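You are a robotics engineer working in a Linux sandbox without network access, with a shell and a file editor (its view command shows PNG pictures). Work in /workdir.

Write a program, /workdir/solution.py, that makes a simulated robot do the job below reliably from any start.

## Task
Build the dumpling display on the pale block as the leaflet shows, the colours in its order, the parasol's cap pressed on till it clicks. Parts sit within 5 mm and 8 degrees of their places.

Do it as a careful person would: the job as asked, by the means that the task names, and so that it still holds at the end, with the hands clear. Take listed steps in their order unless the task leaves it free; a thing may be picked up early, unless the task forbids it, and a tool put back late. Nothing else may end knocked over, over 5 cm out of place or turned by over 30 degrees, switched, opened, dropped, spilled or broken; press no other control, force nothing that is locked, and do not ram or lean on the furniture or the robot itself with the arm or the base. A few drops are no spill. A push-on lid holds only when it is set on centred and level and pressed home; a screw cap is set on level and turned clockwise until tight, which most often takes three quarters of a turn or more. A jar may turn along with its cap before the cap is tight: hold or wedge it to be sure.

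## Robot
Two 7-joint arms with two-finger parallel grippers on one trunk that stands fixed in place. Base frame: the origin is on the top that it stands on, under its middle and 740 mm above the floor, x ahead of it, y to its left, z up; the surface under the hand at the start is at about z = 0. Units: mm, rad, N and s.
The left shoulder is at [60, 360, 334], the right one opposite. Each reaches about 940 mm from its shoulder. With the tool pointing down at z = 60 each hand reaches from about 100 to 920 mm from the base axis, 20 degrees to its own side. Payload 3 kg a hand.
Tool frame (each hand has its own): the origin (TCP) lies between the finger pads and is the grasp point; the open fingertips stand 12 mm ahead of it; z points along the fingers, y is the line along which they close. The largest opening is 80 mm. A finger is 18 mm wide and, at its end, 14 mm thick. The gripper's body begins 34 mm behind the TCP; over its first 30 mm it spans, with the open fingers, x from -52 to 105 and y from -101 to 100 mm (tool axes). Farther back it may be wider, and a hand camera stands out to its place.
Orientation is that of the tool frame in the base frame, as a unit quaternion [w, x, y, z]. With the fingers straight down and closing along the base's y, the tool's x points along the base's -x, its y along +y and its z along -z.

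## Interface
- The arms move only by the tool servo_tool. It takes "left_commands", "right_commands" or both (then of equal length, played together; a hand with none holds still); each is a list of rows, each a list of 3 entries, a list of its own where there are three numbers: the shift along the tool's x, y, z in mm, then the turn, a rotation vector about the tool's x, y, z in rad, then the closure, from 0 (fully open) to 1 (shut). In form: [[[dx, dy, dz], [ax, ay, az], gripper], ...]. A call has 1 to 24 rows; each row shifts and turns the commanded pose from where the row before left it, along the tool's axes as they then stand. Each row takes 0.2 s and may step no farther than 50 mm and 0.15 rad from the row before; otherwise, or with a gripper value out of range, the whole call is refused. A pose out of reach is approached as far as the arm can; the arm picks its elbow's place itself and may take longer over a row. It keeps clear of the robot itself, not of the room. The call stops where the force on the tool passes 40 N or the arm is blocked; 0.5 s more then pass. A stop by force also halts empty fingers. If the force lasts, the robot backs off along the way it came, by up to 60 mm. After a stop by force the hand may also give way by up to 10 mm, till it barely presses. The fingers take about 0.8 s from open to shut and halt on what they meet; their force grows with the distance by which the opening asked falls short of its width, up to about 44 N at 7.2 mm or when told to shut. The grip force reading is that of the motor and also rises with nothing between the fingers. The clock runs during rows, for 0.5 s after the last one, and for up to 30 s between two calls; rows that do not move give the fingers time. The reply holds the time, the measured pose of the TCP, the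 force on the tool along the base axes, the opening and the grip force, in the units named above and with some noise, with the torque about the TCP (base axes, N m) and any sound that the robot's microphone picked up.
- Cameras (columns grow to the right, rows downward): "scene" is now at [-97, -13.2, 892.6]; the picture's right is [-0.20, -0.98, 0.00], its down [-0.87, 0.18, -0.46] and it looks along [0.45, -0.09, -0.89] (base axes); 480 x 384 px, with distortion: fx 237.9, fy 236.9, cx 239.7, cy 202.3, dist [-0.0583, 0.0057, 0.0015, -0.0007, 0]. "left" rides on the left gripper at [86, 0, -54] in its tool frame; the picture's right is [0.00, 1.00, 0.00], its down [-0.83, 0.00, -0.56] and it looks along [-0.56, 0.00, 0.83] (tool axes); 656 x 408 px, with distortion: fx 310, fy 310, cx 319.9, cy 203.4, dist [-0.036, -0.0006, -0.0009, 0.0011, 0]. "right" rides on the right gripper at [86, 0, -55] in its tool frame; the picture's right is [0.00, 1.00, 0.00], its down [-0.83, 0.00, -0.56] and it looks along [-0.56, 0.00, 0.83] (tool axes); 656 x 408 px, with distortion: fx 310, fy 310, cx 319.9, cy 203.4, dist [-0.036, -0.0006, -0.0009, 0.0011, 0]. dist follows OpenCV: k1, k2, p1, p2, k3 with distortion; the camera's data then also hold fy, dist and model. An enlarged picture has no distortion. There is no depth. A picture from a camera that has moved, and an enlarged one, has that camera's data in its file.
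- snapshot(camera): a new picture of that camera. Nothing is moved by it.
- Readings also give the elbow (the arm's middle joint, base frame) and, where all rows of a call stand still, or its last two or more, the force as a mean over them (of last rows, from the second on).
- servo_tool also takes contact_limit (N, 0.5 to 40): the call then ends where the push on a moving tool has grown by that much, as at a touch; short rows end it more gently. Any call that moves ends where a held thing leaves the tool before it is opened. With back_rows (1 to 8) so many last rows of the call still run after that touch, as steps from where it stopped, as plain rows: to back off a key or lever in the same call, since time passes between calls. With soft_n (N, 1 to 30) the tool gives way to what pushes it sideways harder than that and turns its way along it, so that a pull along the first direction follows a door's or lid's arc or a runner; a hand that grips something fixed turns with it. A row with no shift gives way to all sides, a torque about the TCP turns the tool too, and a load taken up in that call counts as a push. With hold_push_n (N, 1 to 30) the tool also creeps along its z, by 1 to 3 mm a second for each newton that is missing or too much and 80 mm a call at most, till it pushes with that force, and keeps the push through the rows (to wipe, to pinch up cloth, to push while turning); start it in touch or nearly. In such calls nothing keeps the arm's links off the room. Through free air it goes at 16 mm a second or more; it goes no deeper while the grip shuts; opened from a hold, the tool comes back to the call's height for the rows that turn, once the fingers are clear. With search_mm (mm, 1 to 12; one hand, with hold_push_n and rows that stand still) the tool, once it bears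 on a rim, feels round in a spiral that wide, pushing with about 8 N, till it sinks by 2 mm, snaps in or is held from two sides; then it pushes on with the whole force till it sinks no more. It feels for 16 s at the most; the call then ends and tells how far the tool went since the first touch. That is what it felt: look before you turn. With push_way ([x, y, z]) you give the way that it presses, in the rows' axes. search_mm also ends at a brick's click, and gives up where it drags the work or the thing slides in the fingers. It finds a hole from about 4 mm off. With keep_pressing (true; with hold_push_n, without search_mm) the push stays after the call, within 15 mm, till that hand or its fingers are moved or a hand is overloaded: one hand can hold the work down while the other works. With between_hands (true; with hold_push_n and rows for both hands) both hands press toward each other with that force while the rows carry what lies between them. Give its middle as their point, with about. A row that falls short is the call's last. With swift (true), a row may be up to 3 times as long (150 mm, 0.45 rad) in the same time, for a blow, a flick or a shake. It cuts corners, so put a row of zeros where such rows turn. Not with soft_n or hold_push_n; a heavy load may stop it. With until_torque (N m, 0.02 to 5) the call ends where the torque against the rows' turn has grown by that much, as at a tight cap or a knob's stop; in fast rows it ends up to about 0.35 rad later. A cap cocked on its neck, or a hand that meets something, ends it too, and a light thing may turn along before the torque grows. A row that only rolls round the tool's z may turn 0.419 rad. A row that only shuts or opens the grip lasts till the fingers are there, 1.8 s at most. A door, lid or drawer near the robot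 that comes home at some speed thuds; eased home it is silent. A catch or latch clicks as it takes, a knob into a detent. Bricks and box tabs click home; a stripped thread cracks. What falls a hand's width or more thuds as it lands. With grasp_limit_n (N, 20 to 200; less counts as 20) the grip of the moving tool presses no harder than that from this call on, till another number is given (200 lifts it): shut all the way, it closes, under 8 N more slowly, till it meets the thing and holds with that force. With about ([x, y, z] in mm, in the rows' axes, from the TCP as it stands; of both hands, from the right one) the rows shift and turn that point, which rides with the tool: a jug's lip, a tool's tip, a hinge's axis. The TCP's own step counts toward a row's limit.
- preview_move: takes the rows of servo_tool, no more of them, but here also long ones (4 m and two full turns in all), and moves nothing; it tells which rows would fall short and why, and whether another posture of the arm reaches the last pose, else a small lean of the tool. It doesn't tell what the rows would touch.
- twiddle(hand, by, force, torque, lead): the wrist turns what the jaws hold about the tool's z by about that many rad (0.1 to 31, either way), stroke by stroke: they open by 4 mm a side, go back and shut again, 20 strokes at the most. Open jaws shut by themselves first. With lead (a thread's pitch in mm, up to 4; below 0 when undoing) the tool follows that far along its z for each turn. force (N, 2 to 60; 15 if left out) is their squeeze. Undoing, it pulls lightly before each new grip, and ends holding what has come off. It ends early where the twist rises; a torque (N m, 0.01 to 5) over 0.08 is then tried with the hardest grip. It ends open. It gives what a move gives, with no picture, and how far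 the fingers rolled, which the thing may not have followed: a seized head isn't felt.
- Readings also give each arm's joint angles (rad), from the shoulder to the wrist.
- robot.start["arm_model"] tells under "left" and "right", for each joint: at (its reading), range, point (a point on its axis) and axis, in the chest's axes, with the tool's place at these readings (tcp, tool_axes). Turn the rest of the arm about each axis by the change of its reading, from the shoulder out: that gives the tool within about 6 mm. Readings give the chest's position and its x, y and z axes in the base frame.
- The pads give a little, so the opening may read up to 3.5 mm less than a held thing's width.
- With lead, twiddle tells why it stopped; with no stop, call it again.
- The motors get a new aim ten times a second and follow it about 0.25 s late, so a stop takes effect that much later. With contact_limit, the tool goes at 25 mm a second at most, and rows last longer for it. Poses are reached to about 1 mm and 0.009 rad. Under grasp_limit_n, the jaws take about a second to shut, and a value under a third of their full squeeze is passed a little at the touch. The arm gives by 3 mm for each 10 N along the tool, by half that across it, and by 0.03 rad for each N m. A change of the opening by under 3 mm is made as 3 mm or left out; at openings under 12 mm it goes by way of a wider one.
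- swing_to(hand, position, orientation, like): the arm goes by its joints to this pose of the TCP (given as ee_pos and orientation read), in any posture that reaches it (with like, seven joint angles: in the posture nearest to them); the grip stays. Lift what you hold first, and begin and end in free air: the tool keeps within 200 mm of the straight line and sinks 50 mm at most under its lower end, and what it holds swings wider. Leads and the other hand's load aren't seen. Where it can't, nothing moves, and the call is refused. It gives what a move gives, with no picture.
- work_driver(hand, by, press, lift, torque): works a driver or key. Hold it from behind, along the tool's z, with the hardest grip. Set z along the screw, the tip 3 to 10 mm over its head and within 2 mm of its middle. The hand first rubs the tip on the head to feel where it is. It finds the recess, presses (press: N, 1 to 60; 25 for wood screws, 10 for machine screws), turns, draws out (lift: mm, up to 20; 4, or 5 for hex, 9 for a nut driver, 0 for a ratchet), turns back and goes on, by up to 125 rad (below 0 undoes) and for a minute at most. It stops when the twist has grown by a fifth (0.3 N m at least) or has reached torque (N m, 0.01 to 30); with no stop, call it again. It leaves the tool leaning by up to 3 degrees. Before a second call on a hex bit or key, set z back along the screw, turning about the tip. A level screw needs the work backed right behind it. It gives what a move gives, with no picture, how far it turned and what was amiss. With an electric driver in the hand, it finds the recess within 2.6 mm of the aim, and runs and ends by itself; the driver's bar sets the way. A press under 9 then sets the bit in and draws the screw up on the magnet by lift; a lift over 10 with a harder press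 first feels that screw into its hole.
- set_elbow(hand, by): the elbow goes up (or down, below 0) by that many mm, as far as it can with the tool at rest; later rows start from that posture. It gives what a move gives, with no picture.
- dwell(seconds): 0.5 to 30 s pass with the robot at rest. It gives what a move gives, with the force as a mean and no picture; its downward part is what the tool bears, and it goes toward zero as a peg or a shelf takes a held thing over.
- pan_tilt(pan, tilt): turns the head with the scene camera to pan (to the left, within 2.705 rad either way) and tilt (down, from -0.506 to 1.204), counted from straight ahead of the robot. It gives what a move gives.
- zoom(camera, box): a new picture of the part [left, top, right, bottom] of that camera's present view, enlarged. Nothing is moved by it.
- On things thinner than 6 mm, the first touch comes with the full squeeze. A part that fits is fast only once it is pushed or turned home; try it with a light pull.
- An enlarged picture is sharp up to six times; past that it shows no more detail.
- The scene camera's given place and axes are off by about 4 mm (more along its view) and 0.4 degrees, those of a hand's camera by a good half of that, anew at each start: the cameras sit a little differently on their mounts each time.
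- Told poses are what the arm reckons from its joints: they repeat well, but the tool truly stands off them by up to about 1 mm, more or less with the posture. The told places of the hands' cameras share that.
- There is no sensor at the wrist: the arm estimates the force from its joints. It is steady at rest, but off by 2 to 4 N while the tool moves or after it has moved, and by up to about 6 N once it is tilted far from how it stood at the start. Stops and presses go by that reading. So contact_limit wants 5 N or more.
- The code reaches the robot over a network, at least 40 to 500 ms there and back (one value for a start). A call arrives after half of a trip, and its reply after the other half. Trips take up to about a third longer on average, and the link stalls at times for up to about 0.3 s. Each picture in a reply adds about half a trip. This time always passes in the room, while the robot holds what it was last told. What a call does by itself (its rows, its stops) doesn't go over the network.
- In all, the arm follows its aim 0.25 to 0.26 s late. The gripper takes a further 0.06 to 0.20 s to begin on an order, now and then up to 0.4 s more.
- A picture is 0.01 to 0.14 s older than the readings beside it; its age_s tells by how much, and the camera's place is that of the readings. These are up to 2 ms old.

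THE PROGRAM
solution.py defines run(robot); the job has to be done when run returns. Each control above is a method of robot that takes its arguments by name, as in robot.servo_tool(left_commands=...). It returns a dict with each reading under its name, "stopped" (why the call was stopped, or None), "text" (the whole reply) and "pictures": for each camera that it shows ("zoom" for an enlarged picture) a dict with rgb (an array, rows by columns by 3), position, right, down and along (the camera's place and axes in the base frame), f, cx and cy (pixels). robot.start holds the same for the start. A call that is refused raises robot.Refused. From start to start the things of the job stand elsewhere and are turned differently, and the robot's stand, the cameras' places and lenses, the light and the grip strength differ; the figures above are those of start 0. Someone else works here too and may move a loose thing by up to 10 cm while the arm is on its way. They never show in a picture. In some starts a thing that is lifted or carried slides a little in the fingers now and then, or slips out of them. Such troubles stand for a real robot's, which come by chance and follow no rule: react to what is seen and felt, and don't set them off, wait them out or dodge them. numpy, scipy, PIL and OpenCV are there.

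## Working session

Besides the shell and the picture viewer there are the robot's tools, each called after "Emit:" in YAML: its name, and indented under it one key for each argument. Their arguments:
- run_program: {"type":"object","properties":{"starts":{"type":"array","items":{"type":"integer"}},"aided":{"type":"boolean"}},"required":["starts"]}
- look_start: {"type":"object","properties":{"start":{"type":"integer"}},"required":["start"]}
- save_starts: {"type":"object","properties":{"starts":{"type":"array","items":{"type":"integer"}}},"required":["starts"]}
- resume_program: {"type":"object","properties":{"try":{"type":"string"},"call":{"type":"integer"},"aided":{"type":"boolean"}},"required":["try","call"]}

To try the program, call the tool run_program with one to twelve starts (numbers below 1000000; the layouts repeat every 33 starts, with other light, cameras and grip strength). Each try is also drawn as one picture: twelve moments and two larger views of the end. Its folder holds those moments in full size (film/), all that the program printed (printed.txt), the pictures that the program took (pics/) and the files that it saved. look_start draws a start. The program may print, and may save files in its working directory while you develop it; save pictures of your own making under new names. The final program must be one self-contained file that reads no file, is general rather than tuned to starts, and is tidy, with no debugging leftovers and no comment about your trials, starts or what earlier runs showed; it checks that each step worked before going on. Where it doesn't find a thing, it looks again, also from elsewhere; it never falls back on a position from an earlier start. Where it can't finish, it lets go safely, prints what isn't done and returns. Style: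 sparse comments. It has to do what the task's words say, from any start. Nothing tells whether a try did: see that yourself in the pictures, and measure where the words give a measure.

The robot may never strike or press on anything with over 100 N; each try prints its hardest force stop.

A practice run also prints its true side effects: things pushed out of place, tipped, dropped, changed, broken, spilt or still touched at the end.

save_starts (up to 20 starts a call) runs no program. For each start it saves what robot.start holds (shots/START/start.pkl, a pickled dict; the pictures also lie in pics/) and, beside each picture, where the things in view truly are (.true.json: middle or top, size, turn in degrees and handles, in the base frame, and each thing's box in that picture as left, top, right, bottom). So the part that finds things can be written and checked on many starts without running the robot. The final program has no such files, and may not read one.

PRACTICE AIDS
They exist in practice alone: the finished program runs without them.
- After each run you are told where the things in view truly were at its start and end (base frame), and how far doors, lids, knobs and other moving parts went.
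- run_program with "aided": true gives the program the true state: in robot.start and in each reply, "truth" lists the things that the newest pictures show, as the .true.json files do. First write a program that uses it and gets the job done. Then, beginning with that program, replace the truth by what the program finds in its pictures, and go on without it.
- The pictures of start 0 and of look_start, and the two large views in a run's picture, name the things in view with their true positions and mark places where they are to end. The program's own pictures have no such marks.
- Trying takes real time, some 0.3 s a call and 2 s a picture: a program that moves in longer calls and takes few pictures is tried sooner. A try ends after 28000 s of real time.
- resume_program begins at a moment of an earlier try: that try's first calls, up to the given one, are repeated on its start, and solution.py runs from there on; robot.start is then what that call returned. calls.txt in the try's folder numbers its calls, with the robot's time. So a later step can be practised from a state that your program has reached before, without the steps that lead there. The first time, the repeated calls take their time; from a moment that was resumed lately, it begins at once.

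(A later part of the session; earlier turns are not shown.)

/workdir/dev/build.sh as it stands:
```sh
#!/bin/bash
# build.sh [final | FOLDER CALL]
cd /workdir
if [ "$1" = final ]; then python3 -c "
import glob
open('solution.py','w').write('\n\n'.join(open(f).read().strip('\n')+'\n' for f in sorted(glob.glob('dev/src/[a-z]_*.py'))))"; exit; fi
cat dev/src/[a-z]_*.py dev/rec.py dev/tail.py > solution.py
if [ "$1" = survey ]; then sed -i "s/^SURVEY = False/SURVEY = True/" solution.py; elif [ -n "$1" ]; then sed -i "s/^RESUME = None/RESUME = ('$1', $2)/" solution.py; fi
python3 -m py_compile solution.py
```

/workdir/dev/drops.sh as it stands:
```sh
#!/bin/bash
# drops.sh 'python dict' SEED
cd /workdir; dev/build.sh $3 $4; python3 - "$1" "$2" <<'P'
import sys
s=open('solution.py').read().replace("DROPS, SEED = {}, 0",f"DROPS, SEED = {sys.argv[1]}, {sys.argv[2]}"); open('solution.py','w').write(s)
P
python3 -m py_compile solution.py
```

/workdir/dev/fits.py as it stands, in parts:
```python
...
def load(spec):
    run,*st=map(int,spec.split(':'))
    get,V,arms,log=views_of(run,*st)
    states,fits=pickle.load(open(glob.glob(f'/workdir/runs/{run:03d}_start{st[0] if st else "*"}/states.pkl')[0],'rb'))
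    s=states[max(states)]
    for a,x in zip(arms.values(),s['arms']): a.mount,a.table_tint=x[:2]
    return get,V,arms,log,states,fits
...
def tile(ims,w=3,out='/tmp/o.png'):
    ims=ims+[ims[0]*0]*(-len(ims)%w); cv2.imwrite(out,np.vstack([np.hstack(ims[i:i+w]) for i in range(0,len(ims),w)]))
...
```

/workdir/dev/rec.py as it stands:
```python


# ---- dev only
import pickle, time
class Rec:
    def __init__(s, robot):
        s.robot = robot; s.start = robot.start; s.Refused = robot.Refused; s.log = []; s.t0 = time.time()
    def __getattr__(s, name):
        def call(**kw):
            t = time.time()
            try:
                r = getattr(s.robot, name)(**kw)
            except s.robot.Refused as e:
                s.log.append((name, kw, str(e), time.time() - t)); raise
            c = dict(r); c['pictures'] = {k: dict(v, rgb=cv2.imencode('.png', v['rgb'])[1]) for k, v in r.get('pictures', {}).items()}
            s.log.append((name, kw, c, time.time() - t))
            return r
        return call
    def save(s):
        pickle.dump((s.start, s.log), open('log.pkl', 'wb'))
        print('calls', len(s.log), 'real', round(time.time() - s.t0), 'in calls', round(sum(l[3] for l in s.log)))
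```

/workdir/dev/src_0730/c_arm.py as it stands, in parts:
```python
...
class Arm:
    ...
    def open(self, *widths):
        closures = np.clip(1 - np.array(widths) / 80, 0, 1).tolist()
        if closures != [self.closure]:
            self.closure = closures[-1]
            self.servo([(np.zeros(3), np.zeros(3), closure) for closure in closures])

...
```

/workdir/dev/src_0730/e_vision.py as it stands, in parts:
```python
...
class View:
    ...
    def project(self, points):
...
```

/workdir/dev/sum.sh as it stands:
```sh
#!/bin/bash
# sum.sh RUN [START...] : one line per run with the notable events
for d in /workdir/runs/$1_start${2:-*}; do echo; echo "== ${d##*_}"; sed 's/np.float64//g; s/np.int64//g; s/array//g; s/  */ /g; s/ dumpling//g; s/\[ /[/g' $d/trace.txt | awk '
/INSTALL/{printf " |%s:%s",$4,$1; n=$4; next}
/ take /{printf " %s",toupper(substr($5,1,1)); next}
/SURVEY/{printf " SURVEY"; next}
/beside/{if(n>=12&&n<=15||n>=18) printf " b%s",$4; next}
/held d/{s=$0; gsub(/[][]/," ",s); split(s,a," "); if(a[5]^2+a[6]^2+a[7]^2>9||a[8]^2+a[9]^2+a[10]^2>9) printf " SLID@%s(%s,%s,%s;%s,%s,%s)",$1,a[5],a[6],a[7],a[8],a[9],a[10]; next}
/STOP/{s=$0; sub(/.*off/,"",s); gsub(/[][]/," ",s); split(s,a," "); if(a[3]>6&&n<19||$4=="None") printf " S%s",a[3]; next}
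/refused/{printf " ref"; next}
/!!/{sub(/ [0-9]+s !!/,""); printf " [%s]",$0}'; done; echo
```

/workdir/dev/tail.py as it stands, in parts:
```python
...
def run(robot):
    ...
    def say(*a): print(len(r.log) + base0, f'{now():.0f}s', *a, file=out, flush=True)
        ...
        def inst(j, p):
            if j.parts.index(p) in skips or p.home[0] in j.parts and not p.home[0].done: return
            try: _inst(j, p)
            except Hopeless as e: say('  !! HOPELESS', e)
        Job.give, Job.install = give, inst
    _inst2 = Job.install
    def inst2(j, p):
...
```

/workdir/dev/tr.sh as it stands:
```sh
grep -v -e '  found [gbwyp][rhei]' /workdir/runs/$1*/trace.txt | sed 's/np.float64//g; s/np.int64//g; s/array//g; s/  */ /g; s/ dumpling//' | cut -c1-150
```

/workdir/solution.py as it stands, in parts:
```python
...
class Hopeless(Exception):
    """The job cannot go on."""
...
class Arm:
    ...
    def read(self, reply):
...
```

```bash
cd /workdir; dev/tr.sh 048 | head -70
```

```text
84 0s INSTALL 2 stick
84 0s SURVEY 1
89 157s fixtures block [359.9 -94.2 -90. ] leaflet [ 582.8 -168.7 -3.1] tray [ 317.9 257.8 -110.6] rack [ 389.8 -384.4 -87.5] ((752.0242515199958), (6
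91 157s fit stick 0.42 d [0. 0. 0.] [ 0. -0. -0.]
91 157s fit stick 0.73 d [1.4 3.7 0. ] [-2.9 -0.1 0.3]
105 157s found stick None
124 157s found canopy (([ 216.6, -183.5, 0. ]), ([0., 0., 1.]))
125 157s found cap (([ 201.6, -504.3, 8. ]), ([ 1. , -0.3, 0. ]))
130 233s fixtures block [359.9 -94.2 -90. ] leaflet [ 582.8 -166.7 -3. ] tray [ 320. 259.6 -110.7] rack [ 389.9 -382.6 -88. ] ((752.0242515199958), (6
132 233s fit stick 0.42 d [0. 0. 0.] [ 0. -0. -0.]
132 233s fit stick 0.28 d [1.4 0.7 0. ] [-0.8 -0.8 0.1]
146 233s found stick (([377.8, 338.8, 2. ]), ([-0.9, 0.4, -0. ]))
146 233s SURVEY 1
149 233s fixtures block [359.9 -94.2 -90. ] leaflet [ 582.8 -166.7 -3. ] tray [ 319.9 259.8 -110.7] rack [ 390. -382.6 -88. ] ((752.0242515199958), (6
151 233s fit stick 0.42 d [0. 0. 0.] [-0. 0. -0.]
151 233s fit stick 0.27 d [1.7 1.8 0. ] [ 0.3 -1. -0.4]
165 233s found stick (([379. , 337.8, 2. ]), ([-0.9, 0.4, -0. ]))
178 233s found canopy (([ 216.8, -182.3, 0. ]), ([0., 0., 1.]))
179 233s found cap (([ 202.2, -502.5, 8. ]), ([ 1. , -0.3, 0. ]))
179 233s SURVEY 1
184 377s fixtures block [359.9 -94.2 -90. ] leaflet [ 593.2 -168.1 -2.7] tray [ 317.8 256.5 -110.8] rack [ 391.2 -384.1 -87.9] ((752.0242515199958), (
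186 377s fit stick 0.42 d [0. 0. 0.] [-0. 0. 0.]
186 377s fit stick 0.41 d [-0.9 1.4 -0. ] [ 0.3 -0.6 0.1]
200 377s found stick (([477.1, 301.1, 2. ]), ([-0.4, -0.9, -0. ]))
213 377s found canopy (([ 217.4, -183.3, 0. ]), ([0., 0., 1.]))
214 377s found cap (([ 201.9, -504.3, 8. ]), ([ 1. , -0.3, 0. ]))
214 377s SURVEY 1
219 482s fixtures block [359.9 -94.2 -90. ] leaflet [ 581.9 -168.1 -3.1] tray [ 319.6 257.4 -110.7] rack [ 389.1 -383.9 -87.6] ((752.0242515199958), (
221 482s fit stick 0.42 d [0. 0. 0.] [-0. 0. 0.]
221 482s fit stick 0.67 d [1.1 3.7 0. ] [-2.5 0.2 0.4]
235 482s found stick None
248 482s found canopy (([ 215.7, -182.8, 0.1]), ([0., 0., 1.]))
249 482s found cap (([ 200.8, -503.7, 8. ]), ([ 1. , -0.3, 0. ]))
254 541s fixtures block [359.9 -94.2 -90. ] leaflet [ 582.9 -166.9 -3. ] tray [ 319.9 259.4 -110.7] rack [ 390.2 -383. -87.9] ((752.0242515199958), (6
256 541s fit stick 0.42 d [0. 0. 0.] [-0. -0. 0.]
256 541s fit stick 0.25 d [ 1.3 -0.1 0. ] [ 0.9 -0.8 0.3]
270 541s found stick (([397.2, 330.6, 2. ]), ([-0.9, 0.4, -0. ]))
270 541s SURVEY 1
273 541s fixtures block [359.9 -94.2 -90. ] leaflet [ 582.9 -166.9 -3. ] tray [ 319.9 259.6 -110.7] rack [ 390.1 -383. -87.9] ((752.0242515199958), (6
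275 541s fit stick 0.42 d [0. 0. 0.] [-0. -0. 0.]
275 541s fit stick 0.26 d [1.3 0.2 0. ] [ 1.3 -0.8 0.2]
289 541s found stick (([379.3, 337.6, 2. ]), ([-0.9, 0.4, -0. ]))
302 541s found canopy (([ 216.7, -182.6, 0. ]), ([0., 0., 1.]))
303 541s found cap (([ 202.2, -502.9, 8. ]), ([ 1. , -0.3, 0. ]))
303 541s SURVEY 1
308 645s fixtures block [359.9 -94.2 -90. ] leaflet [ 584.4 -168.7 -3. ] tray [ 317.7 256.9 -111. ] rack [ 391.6 -383.9 -87.9] ((752.0242515199958), (
310 645s fit stick 0.42 d [0. 0. 0.] [ 0. -0. 0.]
310 645s fit stick 0.40 d [-0.5 1.2 -0. ] [ 0.2 -0.9 0.3]
324 645s found stick (([178.4, 507.6, 2. ]), ([ 1., 0., -0.]))
337 645s found canopy (([ 217.8, -183. , 0. ]), ([0., 0., 1.]))
338 645s found cap (([ 202.3, -504. , 8. ]), ([ 1. , -0.3, 0. ]))
339 737s take stick left [ -0. 15. 132.5 97.5 97.5 -45.5] at [178.4 507.6 2. ]
342 740s fit stick 0.30 d [-2. 0.9 0. ] [ 0. -0. -0.5]
342 740s !! grip the stick is not where it was
342 740s SURVEY 1
347 744s fixtures block [359.9 -94.2 -90. ] leaflet [ 583. -168.7 -3.2] tray [ 318.8 258.2 -110.6] rack [ 390. -384.4 -87.7] ((752.0242515199958), (69
349 744s fit stick 0.42 d [0. 0. 0.] [ 0. 0. -0.]
349 744s fit stick 0.62 d [1.3 3. 0. ] [-2.8 0.2 0.2]
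363 744s found stick (([346.6, 507.1, 2. ]), ([-1., -0., -0.]))
376 744s found canopy (([ 217.1, -183.2, 0. ]), ([0., 0., 1.]))
377 744s found cap (([ 202. , -503.9, 8. ]), ([ 1. , -0.3, 0. ]))
377 744s take stick left [ 0. 14.9 124.5 46.7 -46.7 80.9] at [346.6 507.1 2. ]
380 817s fit stick 0.41 d [-5.6 -4.1 0. ] [ 0. 0. -2.3]
380 817s !! grip the stick is not where it was
380 817s SURVEY 1
386 822s fixtures block [359.9 -94.2 -90. ] leaflet [ 582.5 -167.3 -3. ] tray [ 319.7 258.4 -110.7] rack [ 389.7 -383.4 -87.9] ((752.0242515199958), (
388 822s fit stick 0.42 d [0. 0. 0.] [0. 0. 0.]
388 822s fit stick 0.29 d [ 1.2 1.3 -0. ] [-0.3 -0.8 -0. ]
402 822s found stick (([441.7, 314.4, 2. ]), ([-0.9, 0.4, -0. ]))
415 822s found canopy (([ 216.4, -182.7, 0. ]), ([0., 0., 1.]))
```

```bash
cd /workdir; ls runs | tail -3; head -c 600 runs/048_start65/calls.txt; echo; sed -n '90,97p' runs/048_start65/calls.txt | cut -c1-200; python3 - <<'P'
import pickle
s,log=pickle.load(open('runs/048_start65/log.pkl','rb'))[:2]
print(s['right_gripper_width'], s['t'], log[0][2]['right_gripper_width'])
import collections
c=collections.Counter(); n=collections.Counter()
for l in log: c[l[0]]+=l[3]; n[l[0]]+=1
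print(c,n)
P
```

```text
046_start65
047_start65
048_start65
1 1.3 s servo_tool
2 2.3 s servo_tool
3 3.9 s servo_tool
4 6.0 s swing_to
5 7.4 s servo_tool
6 9.3 s swing_to
7 10.5 s swing_to
8 10.6 s snapshot
9 10.7 s snapshot
10 10.9 s snapshot
11 17.9 s servo_tool
12 20.4 s swing_to
13 20.5 s snapshot
14 22.4 s swing_to
15 22.5 s snapshot
16 25.5 s swing_to
17 25.6 s snapshot
18 28.3 s swing_to
19 29.7 s servo_tool
20 32.3 s swing_to
21 32.4 s snapshot
22 34.4 s swing_to
23 34.4 s snapshot
24 37.4 s swing_to
25 37.5 s snapshot
26 40.8 s servo_tool
27 42.3 s servo_tool
28 44.8 s swing_to
29 44.9 s snapshot
30 45.0 s snapshot
31 45.2 s snapshot
32 50.5 s 
90 146.3 s servo_tool
91 146.4 s zoom
92 147.7 s servo_tool
93 149.8 s swing_to
94 151.9 s swing_to
95 154.0 s servo_tool
96 156.7 s swing_to
97 156.8 s snapshot
3.2 151.9 3.2
Counter({'zoom': 1534.0546844005585, 'swing_to': 91.30125999450684, 'snapshot': 49.01161456108093, 'servo_tool': 23.487939596176147}) Counter({'zoom': 280, 'snapshot': 30, 'swing_to': 19, 'servo_tool': 5})
```

```bash
cd /workdir; python3 - <<'P'
s=open('dev/rec.py').read()
s=s.replace("""            t = time.time()
            try:""","""            t = time.time()
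            if t - s.t0 > LIMIT and not s.over: s.over = True; raise Hopeless('dev time limit')
            try:""").replace("class Rec:\n","LIMIT = 2400\nclass Rec:\n    over = False\n")
open('dev/rec.py','w').write(s)
s=open('dev/tail.py').read()
s=s.replace("""            except Hopeless as e: say('  !! HOPELESS', e)""","""            except Hopeless as e:
                say('  !! HOPELESS', e)
                if r.over: raise""")
open('dev/tail.py','w').write(s)
P
dev/drops.sh '{99:([2],[0,1,3,*range(4,20)]),100:([0,3],[1,2,*range(4,20)]),102:([16],[*range(16),17,18,19]),104:([17],[*range(17),18,19]),110:([1],[0,2,3,*range(4,20)]),119:([16,19],range(16)),98:([2],[3,*range(4,20)]),105:([17],[*range(17),18,19])}' 1; sed -i 's/^LIMIT = 2400/LIMIT = 1200/' solution.py; grep -n "^LIMIT\|^DROPS" solution.py | cut -c1-80
```

```text
1773:LIMIT = 1200
1799:DROPS, SEED = {99:([2],[0,1,3,*range(4,20)]),100:([0,3],[1,2,*range(4,20)])
```

Emit:
run_program:
  starts: [98,99,100,102,104,105,110,119]
  aided: true

```text
start 98: the program ran to its end; ended at 246 s after 144 calls; force stops 0; side effects: none; picture: runs/049_start98/film.png
truly, at the start (base frame, mm): bamboo stick middle [355.0, -321.0, 85.0], turned -88.0 degrees; bamboo stick middle [357.0, -366.0, 85.0], turned -88.0 degrees; bamboo stick middle [359.0, -411.0, 85.0], turned -88.0 degrees; bamboo stick middle [360.0, -456.0, 85.0], turned -88.0 degrees; green dumpling middle [269.0, 211.0, 18.0], turned -111.0 degrees; white dumpling middle [407.0, 225.0, 18.0], turned -111.0 degrees; pink dumpling middle [255.0, 349.0, 18.0], turned -111.0 degrees; brown dumpling middle [327.0, 189.0, 18.0], turned -111.0 degrees; yellow dumpling middle [313.0, 327.0, 18.0], turned -111.0 degrees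; green dumpling middle [371.0, 305.0, 18.0], turned -111.0 degrees; green dumpling middle [233.0, 291.0, 18.0], turned -111.0 degrees; white dumpling middle [349.0, 247.0, 18.0], turned -111.0 degrees; pink dumpling middle [385.0, 167.0, 18.0], turned -111.0 degrees; brown dumpling middle [211.0, 233.0, 18.0], turned -111.0 degrees; yellow dumpling middle [429.0, 283.0, 18.0], turned -111.0 degrees; green dumpling middle [291.0, 269.0, 18.0], turned -111.0 degrees
truly, at the end (base frame, mm): bamboo stick middle [362.0, -7.0, 85.0], turned -90.0 degrees; bamboo stick middle [363.0, -62.0, 85.0], turned -90.0 degrees; bamboo stick middle [360.0, -117.0, 85.0], turned -90.0 degrees; bamboo stick middle [360.0, -456.0, 85.0], turned -88.0 degrees; green dumpling middle [269.0, 211.0, 18.0], turned -111.0 degrees; white dumpling middle [407.0, 225.0, 18.0], turned -111.0 degrees; pink dumpling middle [255.0, 349.0, 18.0], turned -111.0 degrees; brown dumpling middle [327.0, 189.0, 18.0], turned -111.0 degrees; yellow dumpling middle [313.0, 327.0, 18.0], turned -111.0 degrees; green dumpling middle [371.0, 305.0, 18.0], turned -111.0 degrees; green dumpling middle [233.0, 291.0, 18.0], turned -111.0 degrees; white dumpling middle [349.0, 247.0, 18.0], turned -111.0 degrees; pink dumpling middle [385.0, 167.0, 18.0], turned -111.0 degrees; brown dumpling middle [211.0, 233.0, 18.0], turned -111.0 degrees; yellow dumpling middle [429.0, 283.0, 18.0], turned -111.0 degrees; green dumpling middle [291.0, 269.0, 18.0], turned -111.0 degrees
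stick: the stick slipped out
calls 144 real 803 in calls 638
robot time 246

start 99: the program ran to its end; ended at 362 s after 170 calls; force stops 0; side effects: none; picture: runs/049_start99/film.png
truly, at the start (base frame, mm): bamboo stick middle [405.0, -361.0, 85.0], turned -104.0 degrees; bamboo stick middle [394.0, -405.0, 85.0], turned -104.0 degrees; bamboo stick middle [383.0, -449.0, 85.0], turned -104.0 degrees; bamboo stick middle [372.0, -492.0, 85.0], turned -104.0 degrees; green dumpling middle [261.0, 207.0, 18.0], turned -113.0 degrees; white dumpling middle [400.0, 215.0, 18.0], turned -113.0 degrees; pink dumpling middle [253.0, 345.0, 18.0], turned -113.0 degrees; brown dumpling middle [318.0, 182.0, 18.0], turned -113.0 degrees; yellow dumpling middle [310.0, 321.0, 18.0], turned -113.0 degrees; green dumpling middle [367.0, 296.0, 18.0], turned -113.0 degrees; green dumpling middle [229.0, 288.0, 18.0], turned -113.0 degrees; white dumpling middle [343.0, 239.0, 18.0], turned -113.0 degrees; pink dumpling middle [375.0, 158.0, 18.0], turned -113.0 degrees; brown dumpling middle [204.0, 231.0, 18.0], turned -113.0 degrees; yellow dumpling middle [424.0, 272.0, 18.0], turned -113.0 degrees; green dumpling middle [286.0, 264.0, 18.0], turned -113.0 degrees
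truly, at the end (base frame, mm): bamboo stick middle [405.0, -361.0, 85.0], turned -104.0 degrees; bamboo stick middle [394.0, -405.0, 85.0], turned -104.0 degrees; bamboo stick middle [343.0, -138.0, 34.0], turned -174.0 degrees; bamboo stick middle [372.0, -492.0, 85.0], turned -104.0 degrees; green dumpling middle [261.0, 207.0, 18.0], turned -113.0 degrees; white dumpling middle [400.0, 215.0, 18.0], turned -113.0 degrees; pink dumpling middle [253.0, 345.0, 18.0], turned -113.0 degrees; brown dumpling middle [318.0, 182.0, 18.0], turned -113.0 degrees; yellow dumpling middle [310.0, 321.0, 18.0], turned -113.0 degrees; green dumpling middle [367.0, 296.0, 18.0], turned -113.0 degrees; green dumpling middle [229.0, 288.0, 18.0], turned -113.0 degrees; white dumpling middle [343.0, 239.0, 18.0], turned -113.0 degrees; pink dumpling middle [375.0, 158.0, 18.0], turned -113.0 degrees; brown dumpling middle [204.0, 231.0, 18.0], turned -113.0 degrees; yellow dumpling middle [424.0, 272.0, 18.0], turned -113.0 degrees; green dumpling middle [286.0, 264.0, 18.0], turned -113.0 degrees
stick: the stick slipped out
stick: there is no way to bring the stick to its place
stick: there is no way to bring the stick to its place
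stick: there is no way to bring the stick to its place
Stopped: dev time limit. Not done: stick, stick, stick, stick, green dumpling, brown dumpling, green dumpling, brown dumpling, white dumpling, yellow dumpling, white dumpling, yellow dumpling, pink dumpling, green dumpling, pink dumpling, green dumpling, sign, pole, canopy, cap
calls 170 real 1201 in calls 800
robot time 356

start 100: the program ran to its end; ended at 421 s after 171 calls; force stops 0; side effects: none; picture: runs/049_start100/film.png
truly, at the start (base frame, mm): bamboo stick middle [372.0, -170.0, 85.0], turned -89.0 degrees; bamboo stick middle [373.0, -215.0, 85.0], turned -89.0 degrees; bamboo stick middle [373.0, -260.0, 85.0], turned -89.0 degrees; bamboo stick middle [374.0, -305.0, 85.0], turned -89.0 degrees; green dumpling middle [365.0, 336.0, 18.0], turned -92.0 degrees; white dumpling middle [491.0, 393.0, 18.0], turned -92.0 degrees; pink dumpling middle [308.0, 462.0, 18.0], turned -92.0 degrees; brown dumpling middle [427.0, 333.0, 18.0], turned -92.0 degrees; yellow dumpling middle [370.0, 460.0, 18.0], turned -92.0 degrees; green dumpling middle [432.0, 457.0, 18.0], turned -92.0 degrees; green dumpling middle [305.0, 400.0, 18.0], turned -92.0 degrees; white dumpling middle [429.0, 395.0, 18.0], turned -92.0 degrees; pink dumpling middle [489.0, 331.0, 18.0], turned -92.0 degrees; brown dumpling middle [303.0, 338.0, 18.0], turned -92.0 degrees; yellow dumpling middle [494.0, 455.0, 18.0], turned -92.0 degrees; green dumpling middle [367.0, 398.0, 18.0], turned -92.0 degrees
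truly, at the end (base frame, mm): bamboo stick middle [356.0, 157.0, 34.0], turned 180.0 degrees; bamboo stick middle [373.0, -215.0, 85.0], turned -89.0 degrees; bamboo stick middle [373.0, -260.0, 85.0], turned -89.0 degrees; bamboo stick middle [374.0, -305.0, 85.0], turned -89.0 degrees; green dumpling middle [365.0, 336.0, 18.0], turned -92.0 degrees; white dumpling middle [491.0, 393.0, 18.0], turned -92.0 degrees; pink dumpling middle [308.0, 462.0, 18.0], turned -92.0 degrees; brown dumpling middle [427.0, 333.0, 18.0], turned -92.0 degrees; yellow dumpling middle [370.0, 460.0, 18.0], turned -92.0 degrees; green dumpling middle [432.0, 457.0, 18.0], turned -92.0 degrees; green dumpling middle [305.0, 400.0, 18.0], turned -92.0 degrees; white dumpling middle [429.0, 395.0, 18.0], turned -92.0 degrees; pink dumpling middle [489.0, 331.0, 18.0], turned -92.0 degrees; brown dumpling middle [303.0, 338.0, 18.0], turned -92.0 degrees; yellow dumpling middle [494.0, 455.0, 18.0], turned -92.0 degrees; green dumpling middle [367.0, 398.0, 18.0], turned -92.0 degrees
stick: the stick slipped out
stick: there is no way to bring the stick to its place
stick: there is no way to bring the stick to its place
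Stopped: dev time limit. Not done: stick, stick, stick, stick, green dumpling, brown dumpling, green dumpling, brown dumpling, white dumpling, yellow dumpling, white dumpling, yellow dumpling, pink dumpling, green dumpling, pink dumpling, green dumpling, sign, pole, canopy, cap
calls 171 real 1266 in calls 855
robot time 420

start 102: the program ran to its end; ended at 421 s after 222 calls; force stops 0; side effects: none; picture: runs/049_start102/film.png
truly, at the start (base frame, mm): bamboo stick middle [372.0, -378.0, 85.0], turned -81.0 degrees; bamboo stick middle [379.0, -422.0, 85.0], turned -81.0 degrees; bamboo stick middle [386.0, -467.0, 85.0], turned -81.0 degrees; bamboo stick middle [393.0, -511.0, 85.0], turned -81.0 degrees; green dumpling middle [281.0, 209.0, 18.0], turned -102.0 degrees; white dumpling middle [415.0, 245.0, 18.0], turned -102.0 degrees; pink dumpling middle [245.0, 343.0, 18.0], turned -102.0 degrees; brown dumpling middle [341.0, 197.0, 18.0], turned -102.0 degrees; yellow dumpling middle [305.0, 331.0, 18.0], turned -102.0 degrees; green dumpling middle [366.0, 318.0, 18.0], turned -102.0 degrees; green dumpling middle [232.0, 282.0, 18.0], turned -102.0 degrees; white dumpling middle [354.0, 257.0, 18.0], turned -102.0 degrees; pink dumpling middle [402.0, 184.0, 18.0], turned -102.0 degrees; brown dumpling middle [220.0, 221.0, 18.0], turned -102.0 degrees; yellow dumpling middle [427.0, 306.0, 18.0], turned -102.0 degrees; green dumpling middle [293.0, 270.0, 18.0], turned -102.0 degrees
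truly, at the end (base frame, mm): bamboo stick middle [372.0, -378.0, 85.0], turned -81.0 degrees; bamboo stick middle [379.0, -422.0, 85.0], turned -81.0 degrees; bamboo stick middle [386.0, -467.0, 85.0], turned -81.0 degrees; bamboo stick middle [393.0, -511.0, 85.0], turned -81.0 degrees; green dumpling middle [281.0, 209.0, 18.0], turned -102.0 degrees; white dumpling middle [415.0, 245.0, 18.0], turned -102.0 degrees; pink dumpling middle [245.0, 343.0, 18.0], turned -102.0 degrees; brown dumpling middle [341.0, 197.0, 18.0], turned -102.0 degrees; yellow dumpling middle [305.0, 331.0, 18.0], turned -102.0 degrees; green dumpling middle [366.0, 318.0, 18.0], turned -102.0 degrees; green dumpling middle [232.0, 282.0, 18.0], turned -102.0 degrees; white dumpling middle [354.0, 257.0, 18.0], turned -102.0 degrees; pink dumpling middle [402.0, 184.0, 18.0], turned -102.0 degrees; brown dumpling middle [220.0, 221.0, 18.0], turned -102.0 degrees; yellow dumpling middle [427.0, 306.0, 18.0], turned -102.0 degrees; green dumpling middle [293.0, 270.0, 18.0], turned -102.0 degrees
sign: the sign slipped out
sign: there is no way to bring the sign to its place
sign: there is no way to bring the sign to its place
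sign: the fingers did not get the sign
sign: there is no way to bring the sign to its place
sign: there is no way to bring the sign to its place
Stopped: dev time limit. Not done: stick, stick, stick, stick, green dumpling, brown dumpling, green dumpling, brown dumpling, white dumpling, yellow dumpling, white dumpling, yellow dumpling, pink dumpling, green dumpling, pink dumpling, green dumpling, sign, pole, canopy, cap
calls 222 real 1266 in calls 836
robot time 421

start 104: the program ran to its end; ended at 204 s after 120 calls; force stops 0; side effects: none; picture: runs/049_start104/film.png
truly, at the start (base frame, mm): bamboo stick middle [288.0, -326.0, 85.0], turned -89.0 degrees; bamboo stick middle [289.0, -371.0, 85.0], turned -89.0 degrees; bamboo stick middle [290.0, -416.0, 85.0], turned -89.0 degrees; bamboo stick middle [290.0, -461.0, 85.0], turned -89.0 degrees; green dumpling middle [266.0, 245.0, 18.0], turned -91.0 degrees; white dumpling middle [391.0, 304.0, 18.0], turned -91.0 degrees; pink dumpling middle [207.0, 371.0, 18.0], turned -91.0 degrees; brown dumpling middle [328.0, 244.0, 18.0], turned -91.0 degrees; yellow dumpling middle [268.0, 369.0, 18.0], turned -91.0 degrees; green dumpling middle [330.0, 368.0, 18.0], turned -91.0 degrees; green dumpling middle [205.0, 309.0, 18.0], turned -91.0 degrees; white dumpling middle [329.0, 306.0, 18.0], turned -91.0 degrees; pink dumpling middle [390.0, 242.0, 18.0], turned -91.0 degrees; brown dumpling middle [204.0, 247.0, 18.0], turned -91.0 degrees; yellow dumpling middle [392.0, 366.0, 18.0], turned -91.0 degrees; green dumpling middle [267.0, 307.0, 18.0], turned -91.0 degrees
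truly, at the end (base frame, mm): bamboo stick middle [288.0, -326.0, 85.0], turned -89.0 degrees; bamboo stick middle [289.0, -371.0, 85.0], turned -89.0 degrees; bamboo stick middle [290.0, -416.0, 85.0], turned -89.0 degrees; bamboo stick middle [290.0, -461.0, 85.0], turned -89.0 degrees; green dumpling middle [266.0, 245.0, 18.0], turned -91.0 degrees; white dumpling middle [391.0, 304.0, 18.0], turned -91.0 degrees; pink dumpling middle [207.0, 371.0, 18.0], turned -91.0 degrees; brown dumpling middle [328.0, 244.0, 18.0], turned -91.0 degrees; yellow dumpling middle [268.0, 369.0, 18.0], turned -91.0 degrees; green dumpling middle [330.0, 368.0, 18.0], turned -91.0 degrees; green dumpling middle [205.0, 309.0, 18.0], turned -91.0 degrees; white dumpling middle [329.0, 306.0, 18.0], turned -91.0 degrees; pink dumpling middle [390.0, 242.0, 18.0], turned -91.0 degrees; brown dumpling middle [204.0, 247.0, 18.0], turned -91.0 degrees; yellow dumpling middle [392.0, 366.0, 18.0], turned -91.0 degrees; green dumpling middle [267.0, 307.0, 18.0], turned -91.0 degrees
pole: the pole slipped out
calls 120 real 618 in calls 458
robot time 204

start 105: the program ran to its end; ended at 212 s after 119 calls; force stops 0; side effects: none; picture: runs/049_start105/film.png
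truly, at the start (base frame, mm): green dumpling middle [261.0, 249.0, 18.0], turned -103.0 degrees; white dumpling middle [395.0, 282.0, 18.0], turned -103.0 degrees; pink dumpling middle [228.0, 384.0, 18.0], turned -103.0 degrees; brown dumpling middle [321.0, 235.0, 18.0], turned -103.0 degrees; yellow dumpling middle [288.0, 370.0, 18.0], turned -103.0 degrees; green dumpling middle [349.0, 356.0, 18.0], turned -103.0 degrees; green dumpling middle [214.0, 323.0, 18.0], turned -103.0 degrees; white dumpling middle [335.0, 296.0, 18.0], turned -103.0 degrees; pink dumpling middle [381.0, 222.0, 18.0], turned -103.0 degrees; brown dumpling middle [200.0, 263.0, 18.0], turned -103.0 degrees; yellow dumpling middle [409.0, 343.0, 18.0], turned -103.0 degrees; green dumpling middle [274.0, 310.0, 18.0], turned -103.0 degrees; blue sign middle [386.0, -316.0, 63.0], turned -59.0 degrees; parasol pole middle [433.0, -395.0, 102.0], turned -59.0 degrees; parasol canopy middle [185.0, -60.0, 19.0], turned -51.0 degrees; display leaflet middle [586.0, -2.0, 133.0], turned -93.0 degrees
truly, at the end (base frame, mm): bamboo stick middle [320.0, -332.0, 85.0], turned -59.0 degrees; bamboo stick middle [343.0, -371.0, 85.0], turned -59.0 degrees; bamboo stick middle [366.0, -410.0, 85.0], turned -59.0 degrees; bamboo stick middle [389.0, -448.0, 85.0], turned -59.0 degrees; green dumpling middle [261.0, 249.0, 18.0], turned -103.0 degrees; white dumpling middle [395.0, 282.0, 18.0], turned -103.0 degrees; pink dumpling middle [228.0, 384.0, 18.0], turned -103.0 degrees; brown dumpling middle [321.0, 235.0, 18.0], turned -103.0 degrees; yellow dumpling middle [288.0, 370.0, 18.0], turned -103.0 degrees; green dumpling middle [349.0, 356.0, 18.0], turned -103.0 degrees; green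 dumpling middle [214.0, 323.0, 18.0], turned -103.0 degrees; white dumpling middle [335.0, 296.0, 18.0], turned -103.0 degrees; pink dumpling middle [381.0, 222.0, 18.0], turned -103.0 degrees; brown dumpling middle [200.0, 263.0, 18.0], turned -103.0 degrees; yellow dumpling middle [409.0, 343.0, 18.0], turned -103.0 degrees; green dumpling middle [274.0, 310.0, 18.0], turned -103.0 degrees
pole: the pole slipped out
calls 119 real 608 in calls 473
robot time 212

start 110: the program ran to its end; ended at 378 s after 193 calls; force stops 0; side effects: none; picture: runs/049_start110/film.png
truly, at the start (base frame, mm): green dumpling middle [251.0, 248.0, 18.0], turned -94.0 degrees; white dumpling middle [379.0, 301.0, 18.0], turned -94.0 degrees; pink dumpling middle [199.0, 377.0, 18.0], turned -94.0 degrees; brown dumpling middle [312.0, 244.0, 18.0], turned -94.0 degrees; yellow dumpling middle [260.0, 372.0, 18.0], turned -94.0 degrees; green dumpling middle [322.0, 367.0, 18.0], turned -94.0 degrees; green dumpling middle [194.0, 315.0, 18.0], turned -94.0 degrees; white dumpling middle [317.0, 305.0, 18.0], turned -94.0 degrees; pink dumpling middle [374.0, 239.0, 18.0], turned -94.0 degrees; brown dumpling middle [189.0, 253.0, 18.0], turned -94.0 degrees; yellow dumpling middle [384.0, 362.0, 18.0], turned -94.0 degrees; green dumpling middle [256.0, 310.0, 18.0], turned -94.0 degrees; blue sign middle [288.0, -290.0, 63.0], turned -84.0 degrees; parasol pole middle [299.0, -381.0, 102.0], turned -84.0 degrees; parasol canopy middle [334.0, -544.0, 19.0], turned -87.0 degrees; display leaflet middle [469.0, -45.0, 133.0], turned -90.0 degrees
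truly, at the end (base frame, mm): bamboo stick middle [221.0, -278.0, 85.0], turned -84.0 degrees; bamboo stick middle [244.0, -303.0, 34.0], turned -169.0 degrees; bamboo stick middle [231.0, -372.0, 85.0], turned -83.0 degrees; bamboo stick middle [236.0, -412.0, 85.0], turned -84.0 degrees; green dumpling middle [251.0, 248.0, 18.0], turned -94.0 degrees; white dumpling middle [379.0, 301.0, 18.0], turned -94.0 degrees; pink dumpling middle [199.0, 377.0, 18.0], turned -94.0 degrees; brown dumpling middle [312.0, 244.0, 18.0], turned -94.0 degrees; yellow dumpling middle [260.0, 372.0, 18.0], turned -94.0 degrees; green dumpling middle [322.0, 367.0, 18.0], turned -94.0 degrees; green dumpling middle [194.0, 315.0, 18.0], turned -94.0 degrees; white dumpling middle [317.0, 305.0, 18.0], turned -94.0 degrees; pink dumpling middle [374.0, 239.0, 18.0], turned -94.0 degrees; brown dumpling middle [189.0, 253.0, 18.0], turned -94.0 degrees; yellow dumpling middle [384.0, 362.0, 18.0], turned -94.0 degrees; green dumpling middle [256.0, 310.0, 18.0], turned -94.0 degrees
stick: the stick slipped out
stick: there is no way to bring the stick to its place
stick: there is no way to bring the stick to its place
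stick: there is no way to bring the stick to its place
stick: there is no way to bring the stick to its place
Stopped: dev time limit. Not done: stick, stick, stick, stick, green dumpling, brown dumpling, green dumpling, brown dumpling, white dumpling, yellow dumpling, white dumpling, yellow dumpling, pink dumpling, green dumpling, pink dumpling, green dumpling, sign, pole, canopy, cap
calls 193 real 1252 in calls 808
robot time 378

start 119: the program ran to its end; ended at 378 s after 210 calls; force stops 0; side effects: none; picture: runs/049_start119/film.png
truly, at the start (base frame, mm): bamboo stick middle [440.0, -265.0, 85.0], turned -117.0 degrees; bamboo stick middle [420.0, -306.0, 85.0], turned -117.0 degrees; bamboo stick middle [400.0, -346.0, 85.0], turned -117.0 degrees; bamboo stick middle [379.0, -386.0, 85.0], turned -117.0 degrees; green dumpling middle [304.0, 276.0, 18.0], turned -80.0 degrees; white dumpling middle [415.0, 359.0, 18.0], turned -80.0 degrees; pink dumpling middle [221.0, 387.0, 18.0], turned -80.0 degrees; brown dumpling middle [365.0, 287.0, 18.0], turned -80.0 degrees; yellow dumpling middle [282.0, 398.0, 18.0], turned -80.0 degrees; green dumpling middle [343.0, 409.0, 18.0], turned -80.0 degrees; green dumpling middle [232.0, 326.0, 18.0], turned -80.0 degrees; white dumpling middle [354.0, 348.0, 18.0], turned -80.0 degrees; pink dumpling middle [426.0, 298.0, 18.0], turned -80.0 degrees; brown dumpling middle [243.0, 265.0, 18.0], turned -80.0 degrees; yellow dumpling middle [404.0, 420.0, 18.0], turned -80.0 degrees; green dumpling middle [293.0, 337.0, 18.0], turned -80.0 degrees
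truly, at the end (base frame, mm): bamboo stick middle [440.0, -265.0, 85.0], turned -117.0 degrees; bamboo stick middle [420.0, -306.0, 85.0], turned -117.0 degrees; bamboo stick middle [400.0, -346.0, 85.0], turned -117.0 degrees; bamboo stick middle [379.0, -386.0, 85.0], turned -117.0 degrees; green dumpling middle [304.0, 276.0, 18.0], turned -80.0 degrees; white dumpling middle [415.0, 359.0, 18.0], turned -80.0 degrees; pink dumpling middle [221.0, 387.0, 18.0], turned -80.0 degrees; brown dumpling middle [365.0, 287.0, 18.0], turned -80.0 degrees; yellow dumpling middle [282.0, 398.0, 18.0], turned -80.0 degrees; green dumpling middle [343.0, 409.0, 18.0], turned -80.0 degrees; green dumpling middle [232.0, 326.0, 18.0], turned -80.0 degrees; white dumpling middle [354.0, 348.0, 18.0], turned -80.0 degrees; pink dumpling middle [426.0, 298.0, 18.0], turned -80.0 degrees; brown dumpling middle [243.0, 265.0, 18.0], turned -80.0 degrees; yellow dumpling middle [404.0, 420.0, 18.0], turned -80.0 degrees; green dumpling middle [293.0, 337.0, 18.0], turned -80.0 degrees
sign: there is no way to bring the sign to its place
sign: there is no way to bring the sign to its place
sign: there is no way to bring the sign to its place
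sign: there is no way to bring the sign to its place
sign: the sign slipped out
sign: there is no way to bring the sign to its place
sign: there is no way to bring the sign to its place
sign: there is no way to bring the sign to its place
Stopped: dev time limit. Not done: stick, stick, stick, stick, green dumpling, brown dumpling, green dumpling, brown dumpling, white dumpling, yellow dumpling, white dumpling, yellow dumpling, pink dumpling, green dumpling, pink dumpling, green dumpling, sign, pole, canopy, cap
calls 210 real 1203 in calls 797
robot time 324
```

```bash
cd /workdir; dev/sum.sh 049 | sed 's/ |[0-9]*:[0-9]*\( |[0-9]*:[0-9]*\)\+/ |../g'
```

```text
== start100
 SURVEY |0:46 R [55 DROP at [362.4 69.3 187.2]] [57 give the stick slipped out] SURVEY SURVEY SURVEY [169 HOPELESS dev time limit]
== start102
 SURVEY |16:52 R [61 DROP at [411.3 -234.4 133.2]] [63 give the sign slipped out] SURVEY SURVEY SURVEY L S6.3 [155 grip the fingers did not get the sign] SURVEY SURVEY SURVEY [220 HOPELESS dev time limit]
== start104
 SURVEY |17:45 R [55 DROP at [340.7 -301.2 229.3]] [57 give the pole slipped out] SURVEY R L
== start105
 SURVEY |17:46 R [55 DROP at [389.8 -237.3 228. ]] [57 give the pole slipped out] SURVEY R R
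== start110
 SURVEY |1:50 L [62 DROP at [223.8 -245.1 191.8]] [64 give the stick slipped out] SURVEY SURVEY SURVEY SURVEY SURVEY [191 HOPELESS dev time limit]
== start119
 SURVEY |16:46 SURVEY SURVEY SURVEY SURVEY R [139 DROP at [398.8 12.6 128.8]] [141 give the sign slipped out] SURVEY SURVEY SURVEY [210 HOPELESS the sign could not be put in its place] |17:210 R [210 HOPELESS dev time limit]
== start98
 SURVEY |0:45 R |1:65 R |2:82 R [91 DROP at [360.7 -269.9 190. ]] [93 give the stick slipped out] SURVEY R
== start99
 SURVEY |2:46 R [56 DROP at [368.3 -219.3 187.8]] [58 give the stick slipped out] SURVEY SURVEY SURVEY SURVEY [170 HOPELESS dev time limit]
```

```bash
cd /workdir; for s in 99 100 110 102 119; do echo == $s; dev/tr.sh 049_start$s | awk '/DROP/{p=1} p' | grep -e "found s" -e take -e '!!' -e 'slide' | head -9; done; cat dev/why.py; python3 - <<'P'
import cv2,glob,numpy as np
ims=[]
for s in 99,100,110,102,119:
    f=sorted(glob.glob(f'/workdir/runs/049_start{s}/film/*')); print(f[-3:]) if s==99 else 0
P
```

```text
== 99
56 104s !! DROP at [ 368.3 -219.3 187.8]
58 106s !! give the stick slipped out
78 109s found stick (([161.6, 208.5, 2. ]), ([ 0.9, -0.4, 0. ]))
114 165s found stick (([319.3, 355. , 2. ]), ([ 0.9, -0.4, 0. ]))
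150 257s found stick (([464.9, 289.8, 2. ]), ([-0.9, 0.4, 0. ]))
170 356s !! HOPELESS dev time limit
== 100
55 115s !! DROP at [362.4 69.3 187.2]
57 118s !! give the stick slipped out
77 121s found stick None
112 185s found stick (([524.6, 320.7, 2. ]), ([ 0., 1., -0.]))
131 185s found stick (([270.2, 305.2, 2. ]), ([ 1., -0., -0.]))
165 343s found stick (([346.4, 299. , 2. ]), ([ 1., -0., -0.]))
169 343s !! HOPELESS dev time limit
== 110
62 106s !! DROP at [ 223.8 -245.1 191.8]
64 108s !! give the stick slipped out
75 113s found stick (([ 229. , -228.7, 34. ]), ([ 0.2, -1. , 0. ]))
98 148s found stick (([ 229.8, -229. , 34. ]), ([ 0.2, -1. , 0. ]))
130 198s found stick (([ 229.3, -228.8, 34. ]), ([ 0.2, -1. , 0. ]))
162 274s found stick (([ 229.9, -228.6, 34. ]), ([ 0.2, -1. , 0. ]))
187 319s found stick (([ 229.5, -228.9, 34. ]), ([ 0.2, -1. , 0. ]))
191 319s !! HOPELESS dev time limit
== 102
61 102s !! DROP at [ 411.3 -234.4 133.2]
63 106s !! give the sign slipped out
83 108s found sign (([ 430.4, -241.9, 3. ]), ([0.8, 0.6, 0. ]))
112 149s found sign (([ 429.8, -242.4, 3. ]), ([0.8, 0.6, 0. ]))
141 197s found sign (([ 429.3, -242.9, 3. ]), ([0.8, 0.6, 0. ]))
149 260s take sign left [ 0. 13.9 62.5 46.7 -46.7 80.9] at [ 429.3 -242.9 3. ]
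154 271s slide 9 STOP off [-2.1 -2.1 6.3] F [-1.3, 0.5, 2.2] w 51.8 
155 272s !! grip the fingers did not get the sign
177 278s found sign (([ 430.9, -241.7, 3. ]), ([0.8, 0.6, 0. ]))
== 119
139 228s !! DROP at [398.8 12.6 128.8]
141 231s !! give the sign slipped out
162 234s found sign (([438. , 20.5, 20. ]), ([-0.2, 1. , -0. ]))
185 277s found sign (([437.5, 21.2, 20. ]), ([-0.2, 1. , -0. ]))
208 324s found sign (([438.1, 21.1, 20. ]), ([-0.2, 1. , 0. ]))
210 324s !! HOPELESS the sign could not be put in its place
210 324s take pole right [ 0. 0. 168. 0. 180. 0.] at [ 447.5 -395.1 10. ]
210 324s !! HOPELESS dev time limit
import sys; sys.path.insert(0,'/workdir')
from dev.lay import *
def why(j,p,arm,top=6,leg='take',grasps=None):
    solids=j.solids([p]); own=[(p.pose@piece,half) for piece,half in p.shape.solids] if leg=='take' else []; out=[]
    for n,g in enumerate(grasps or p.kind.grasps):
        routes=j.taking(p,p.pose,g) if leg=='take' else j.giving(p,*p.home,g.tool)
        body,fingers=np.split(hand_spheres(g.opening),[len(HAND)])
        gb=clearance(carry(routes,body),solids+own).min(1); gf=clearance(carry(routes,fingers),solids).min(1)
        best=[]
        for i in np.flatnonzero((gb>-8)&(gf>-4)):
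            seeds=arm.seeds(routes[[i],0])[0]
            q,re=arm.solve(np.repeat(routes[[i],0],len(seeds),0),seeds,25); q=q[re]
            if not len(q): continue
            q2,re=arm.solve(np.repeat(routes[[i],-1],len(q),0),q,15)
            tr,tb=np.minimum(robot_clearance(arm,q,HAND,solids,j.other(arm).parked),robot_clearance(arm,q2,HAND,solids,j.other(arm).parked))
            for k in np.flatnonzero(re):
                sl=min(arm.slack(q[k]),arm.slack(q2[k]))
                best.append((min(gb[i],2.5*gf[i],tr[k],tb[k],(sl-.09)*100),gb[i],gf[i],tr[k],tb[k],sl,n,i,q[k],routes[i,0]))
        if best: out.append(max(best,key=lambda x:x[0]))
    for b in sorted(out,key=lambda x:-x[0])[:top]: print(arm.side,'min,body,fing,room,robot,slack,grasp,turn',np.round(b[:8],2),b[8].round(1),'tilt',round(angle(b[9][:3,2],-Z)),spot(b[9]).round())
['/workdir/runs/049_start99/film/09_255s.png', '/workdir/runs/049_start99/film/10_328s.png', '/workdir/runs/049_start99/film/11_362s.png']
```

```bash
cd /workdir; python3 - <<'P'
import sys; sys.path.insert(0,'/workdir')
from dev.fits import *
ims=[]
for s,c,pt in (99,58,(343,-138,34)),(100,57,(356,157,34)),(110,64,(244,-303,34)),(102,63,(465,-215,3)),(119,141,(430,60,20)):
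    get,V,arms,log,states,fits=load(f'49:{s}')
    side='left' if pt[1]>0 else 'right'
    k=[i for i in V if i>c and V[i][1]==side][0]; v=get(k); u=v.project(pt).round().astype(int)
    im=(255*(v.rgb[:,:,::-1]/255.)**.7).astype(np.uint8); im=cv2.copyMakeBorder(im,100,100,100,100,0)
    ims.append(cv2.resize(im[u[1]+20:u[1]+180,u[0]+20:u[0]+180],None,fx=2.7,fy=2.7,interpolation=cv2.INTER_CUBIC))
tile(ims,3)
P
```

```text
(no output)
```

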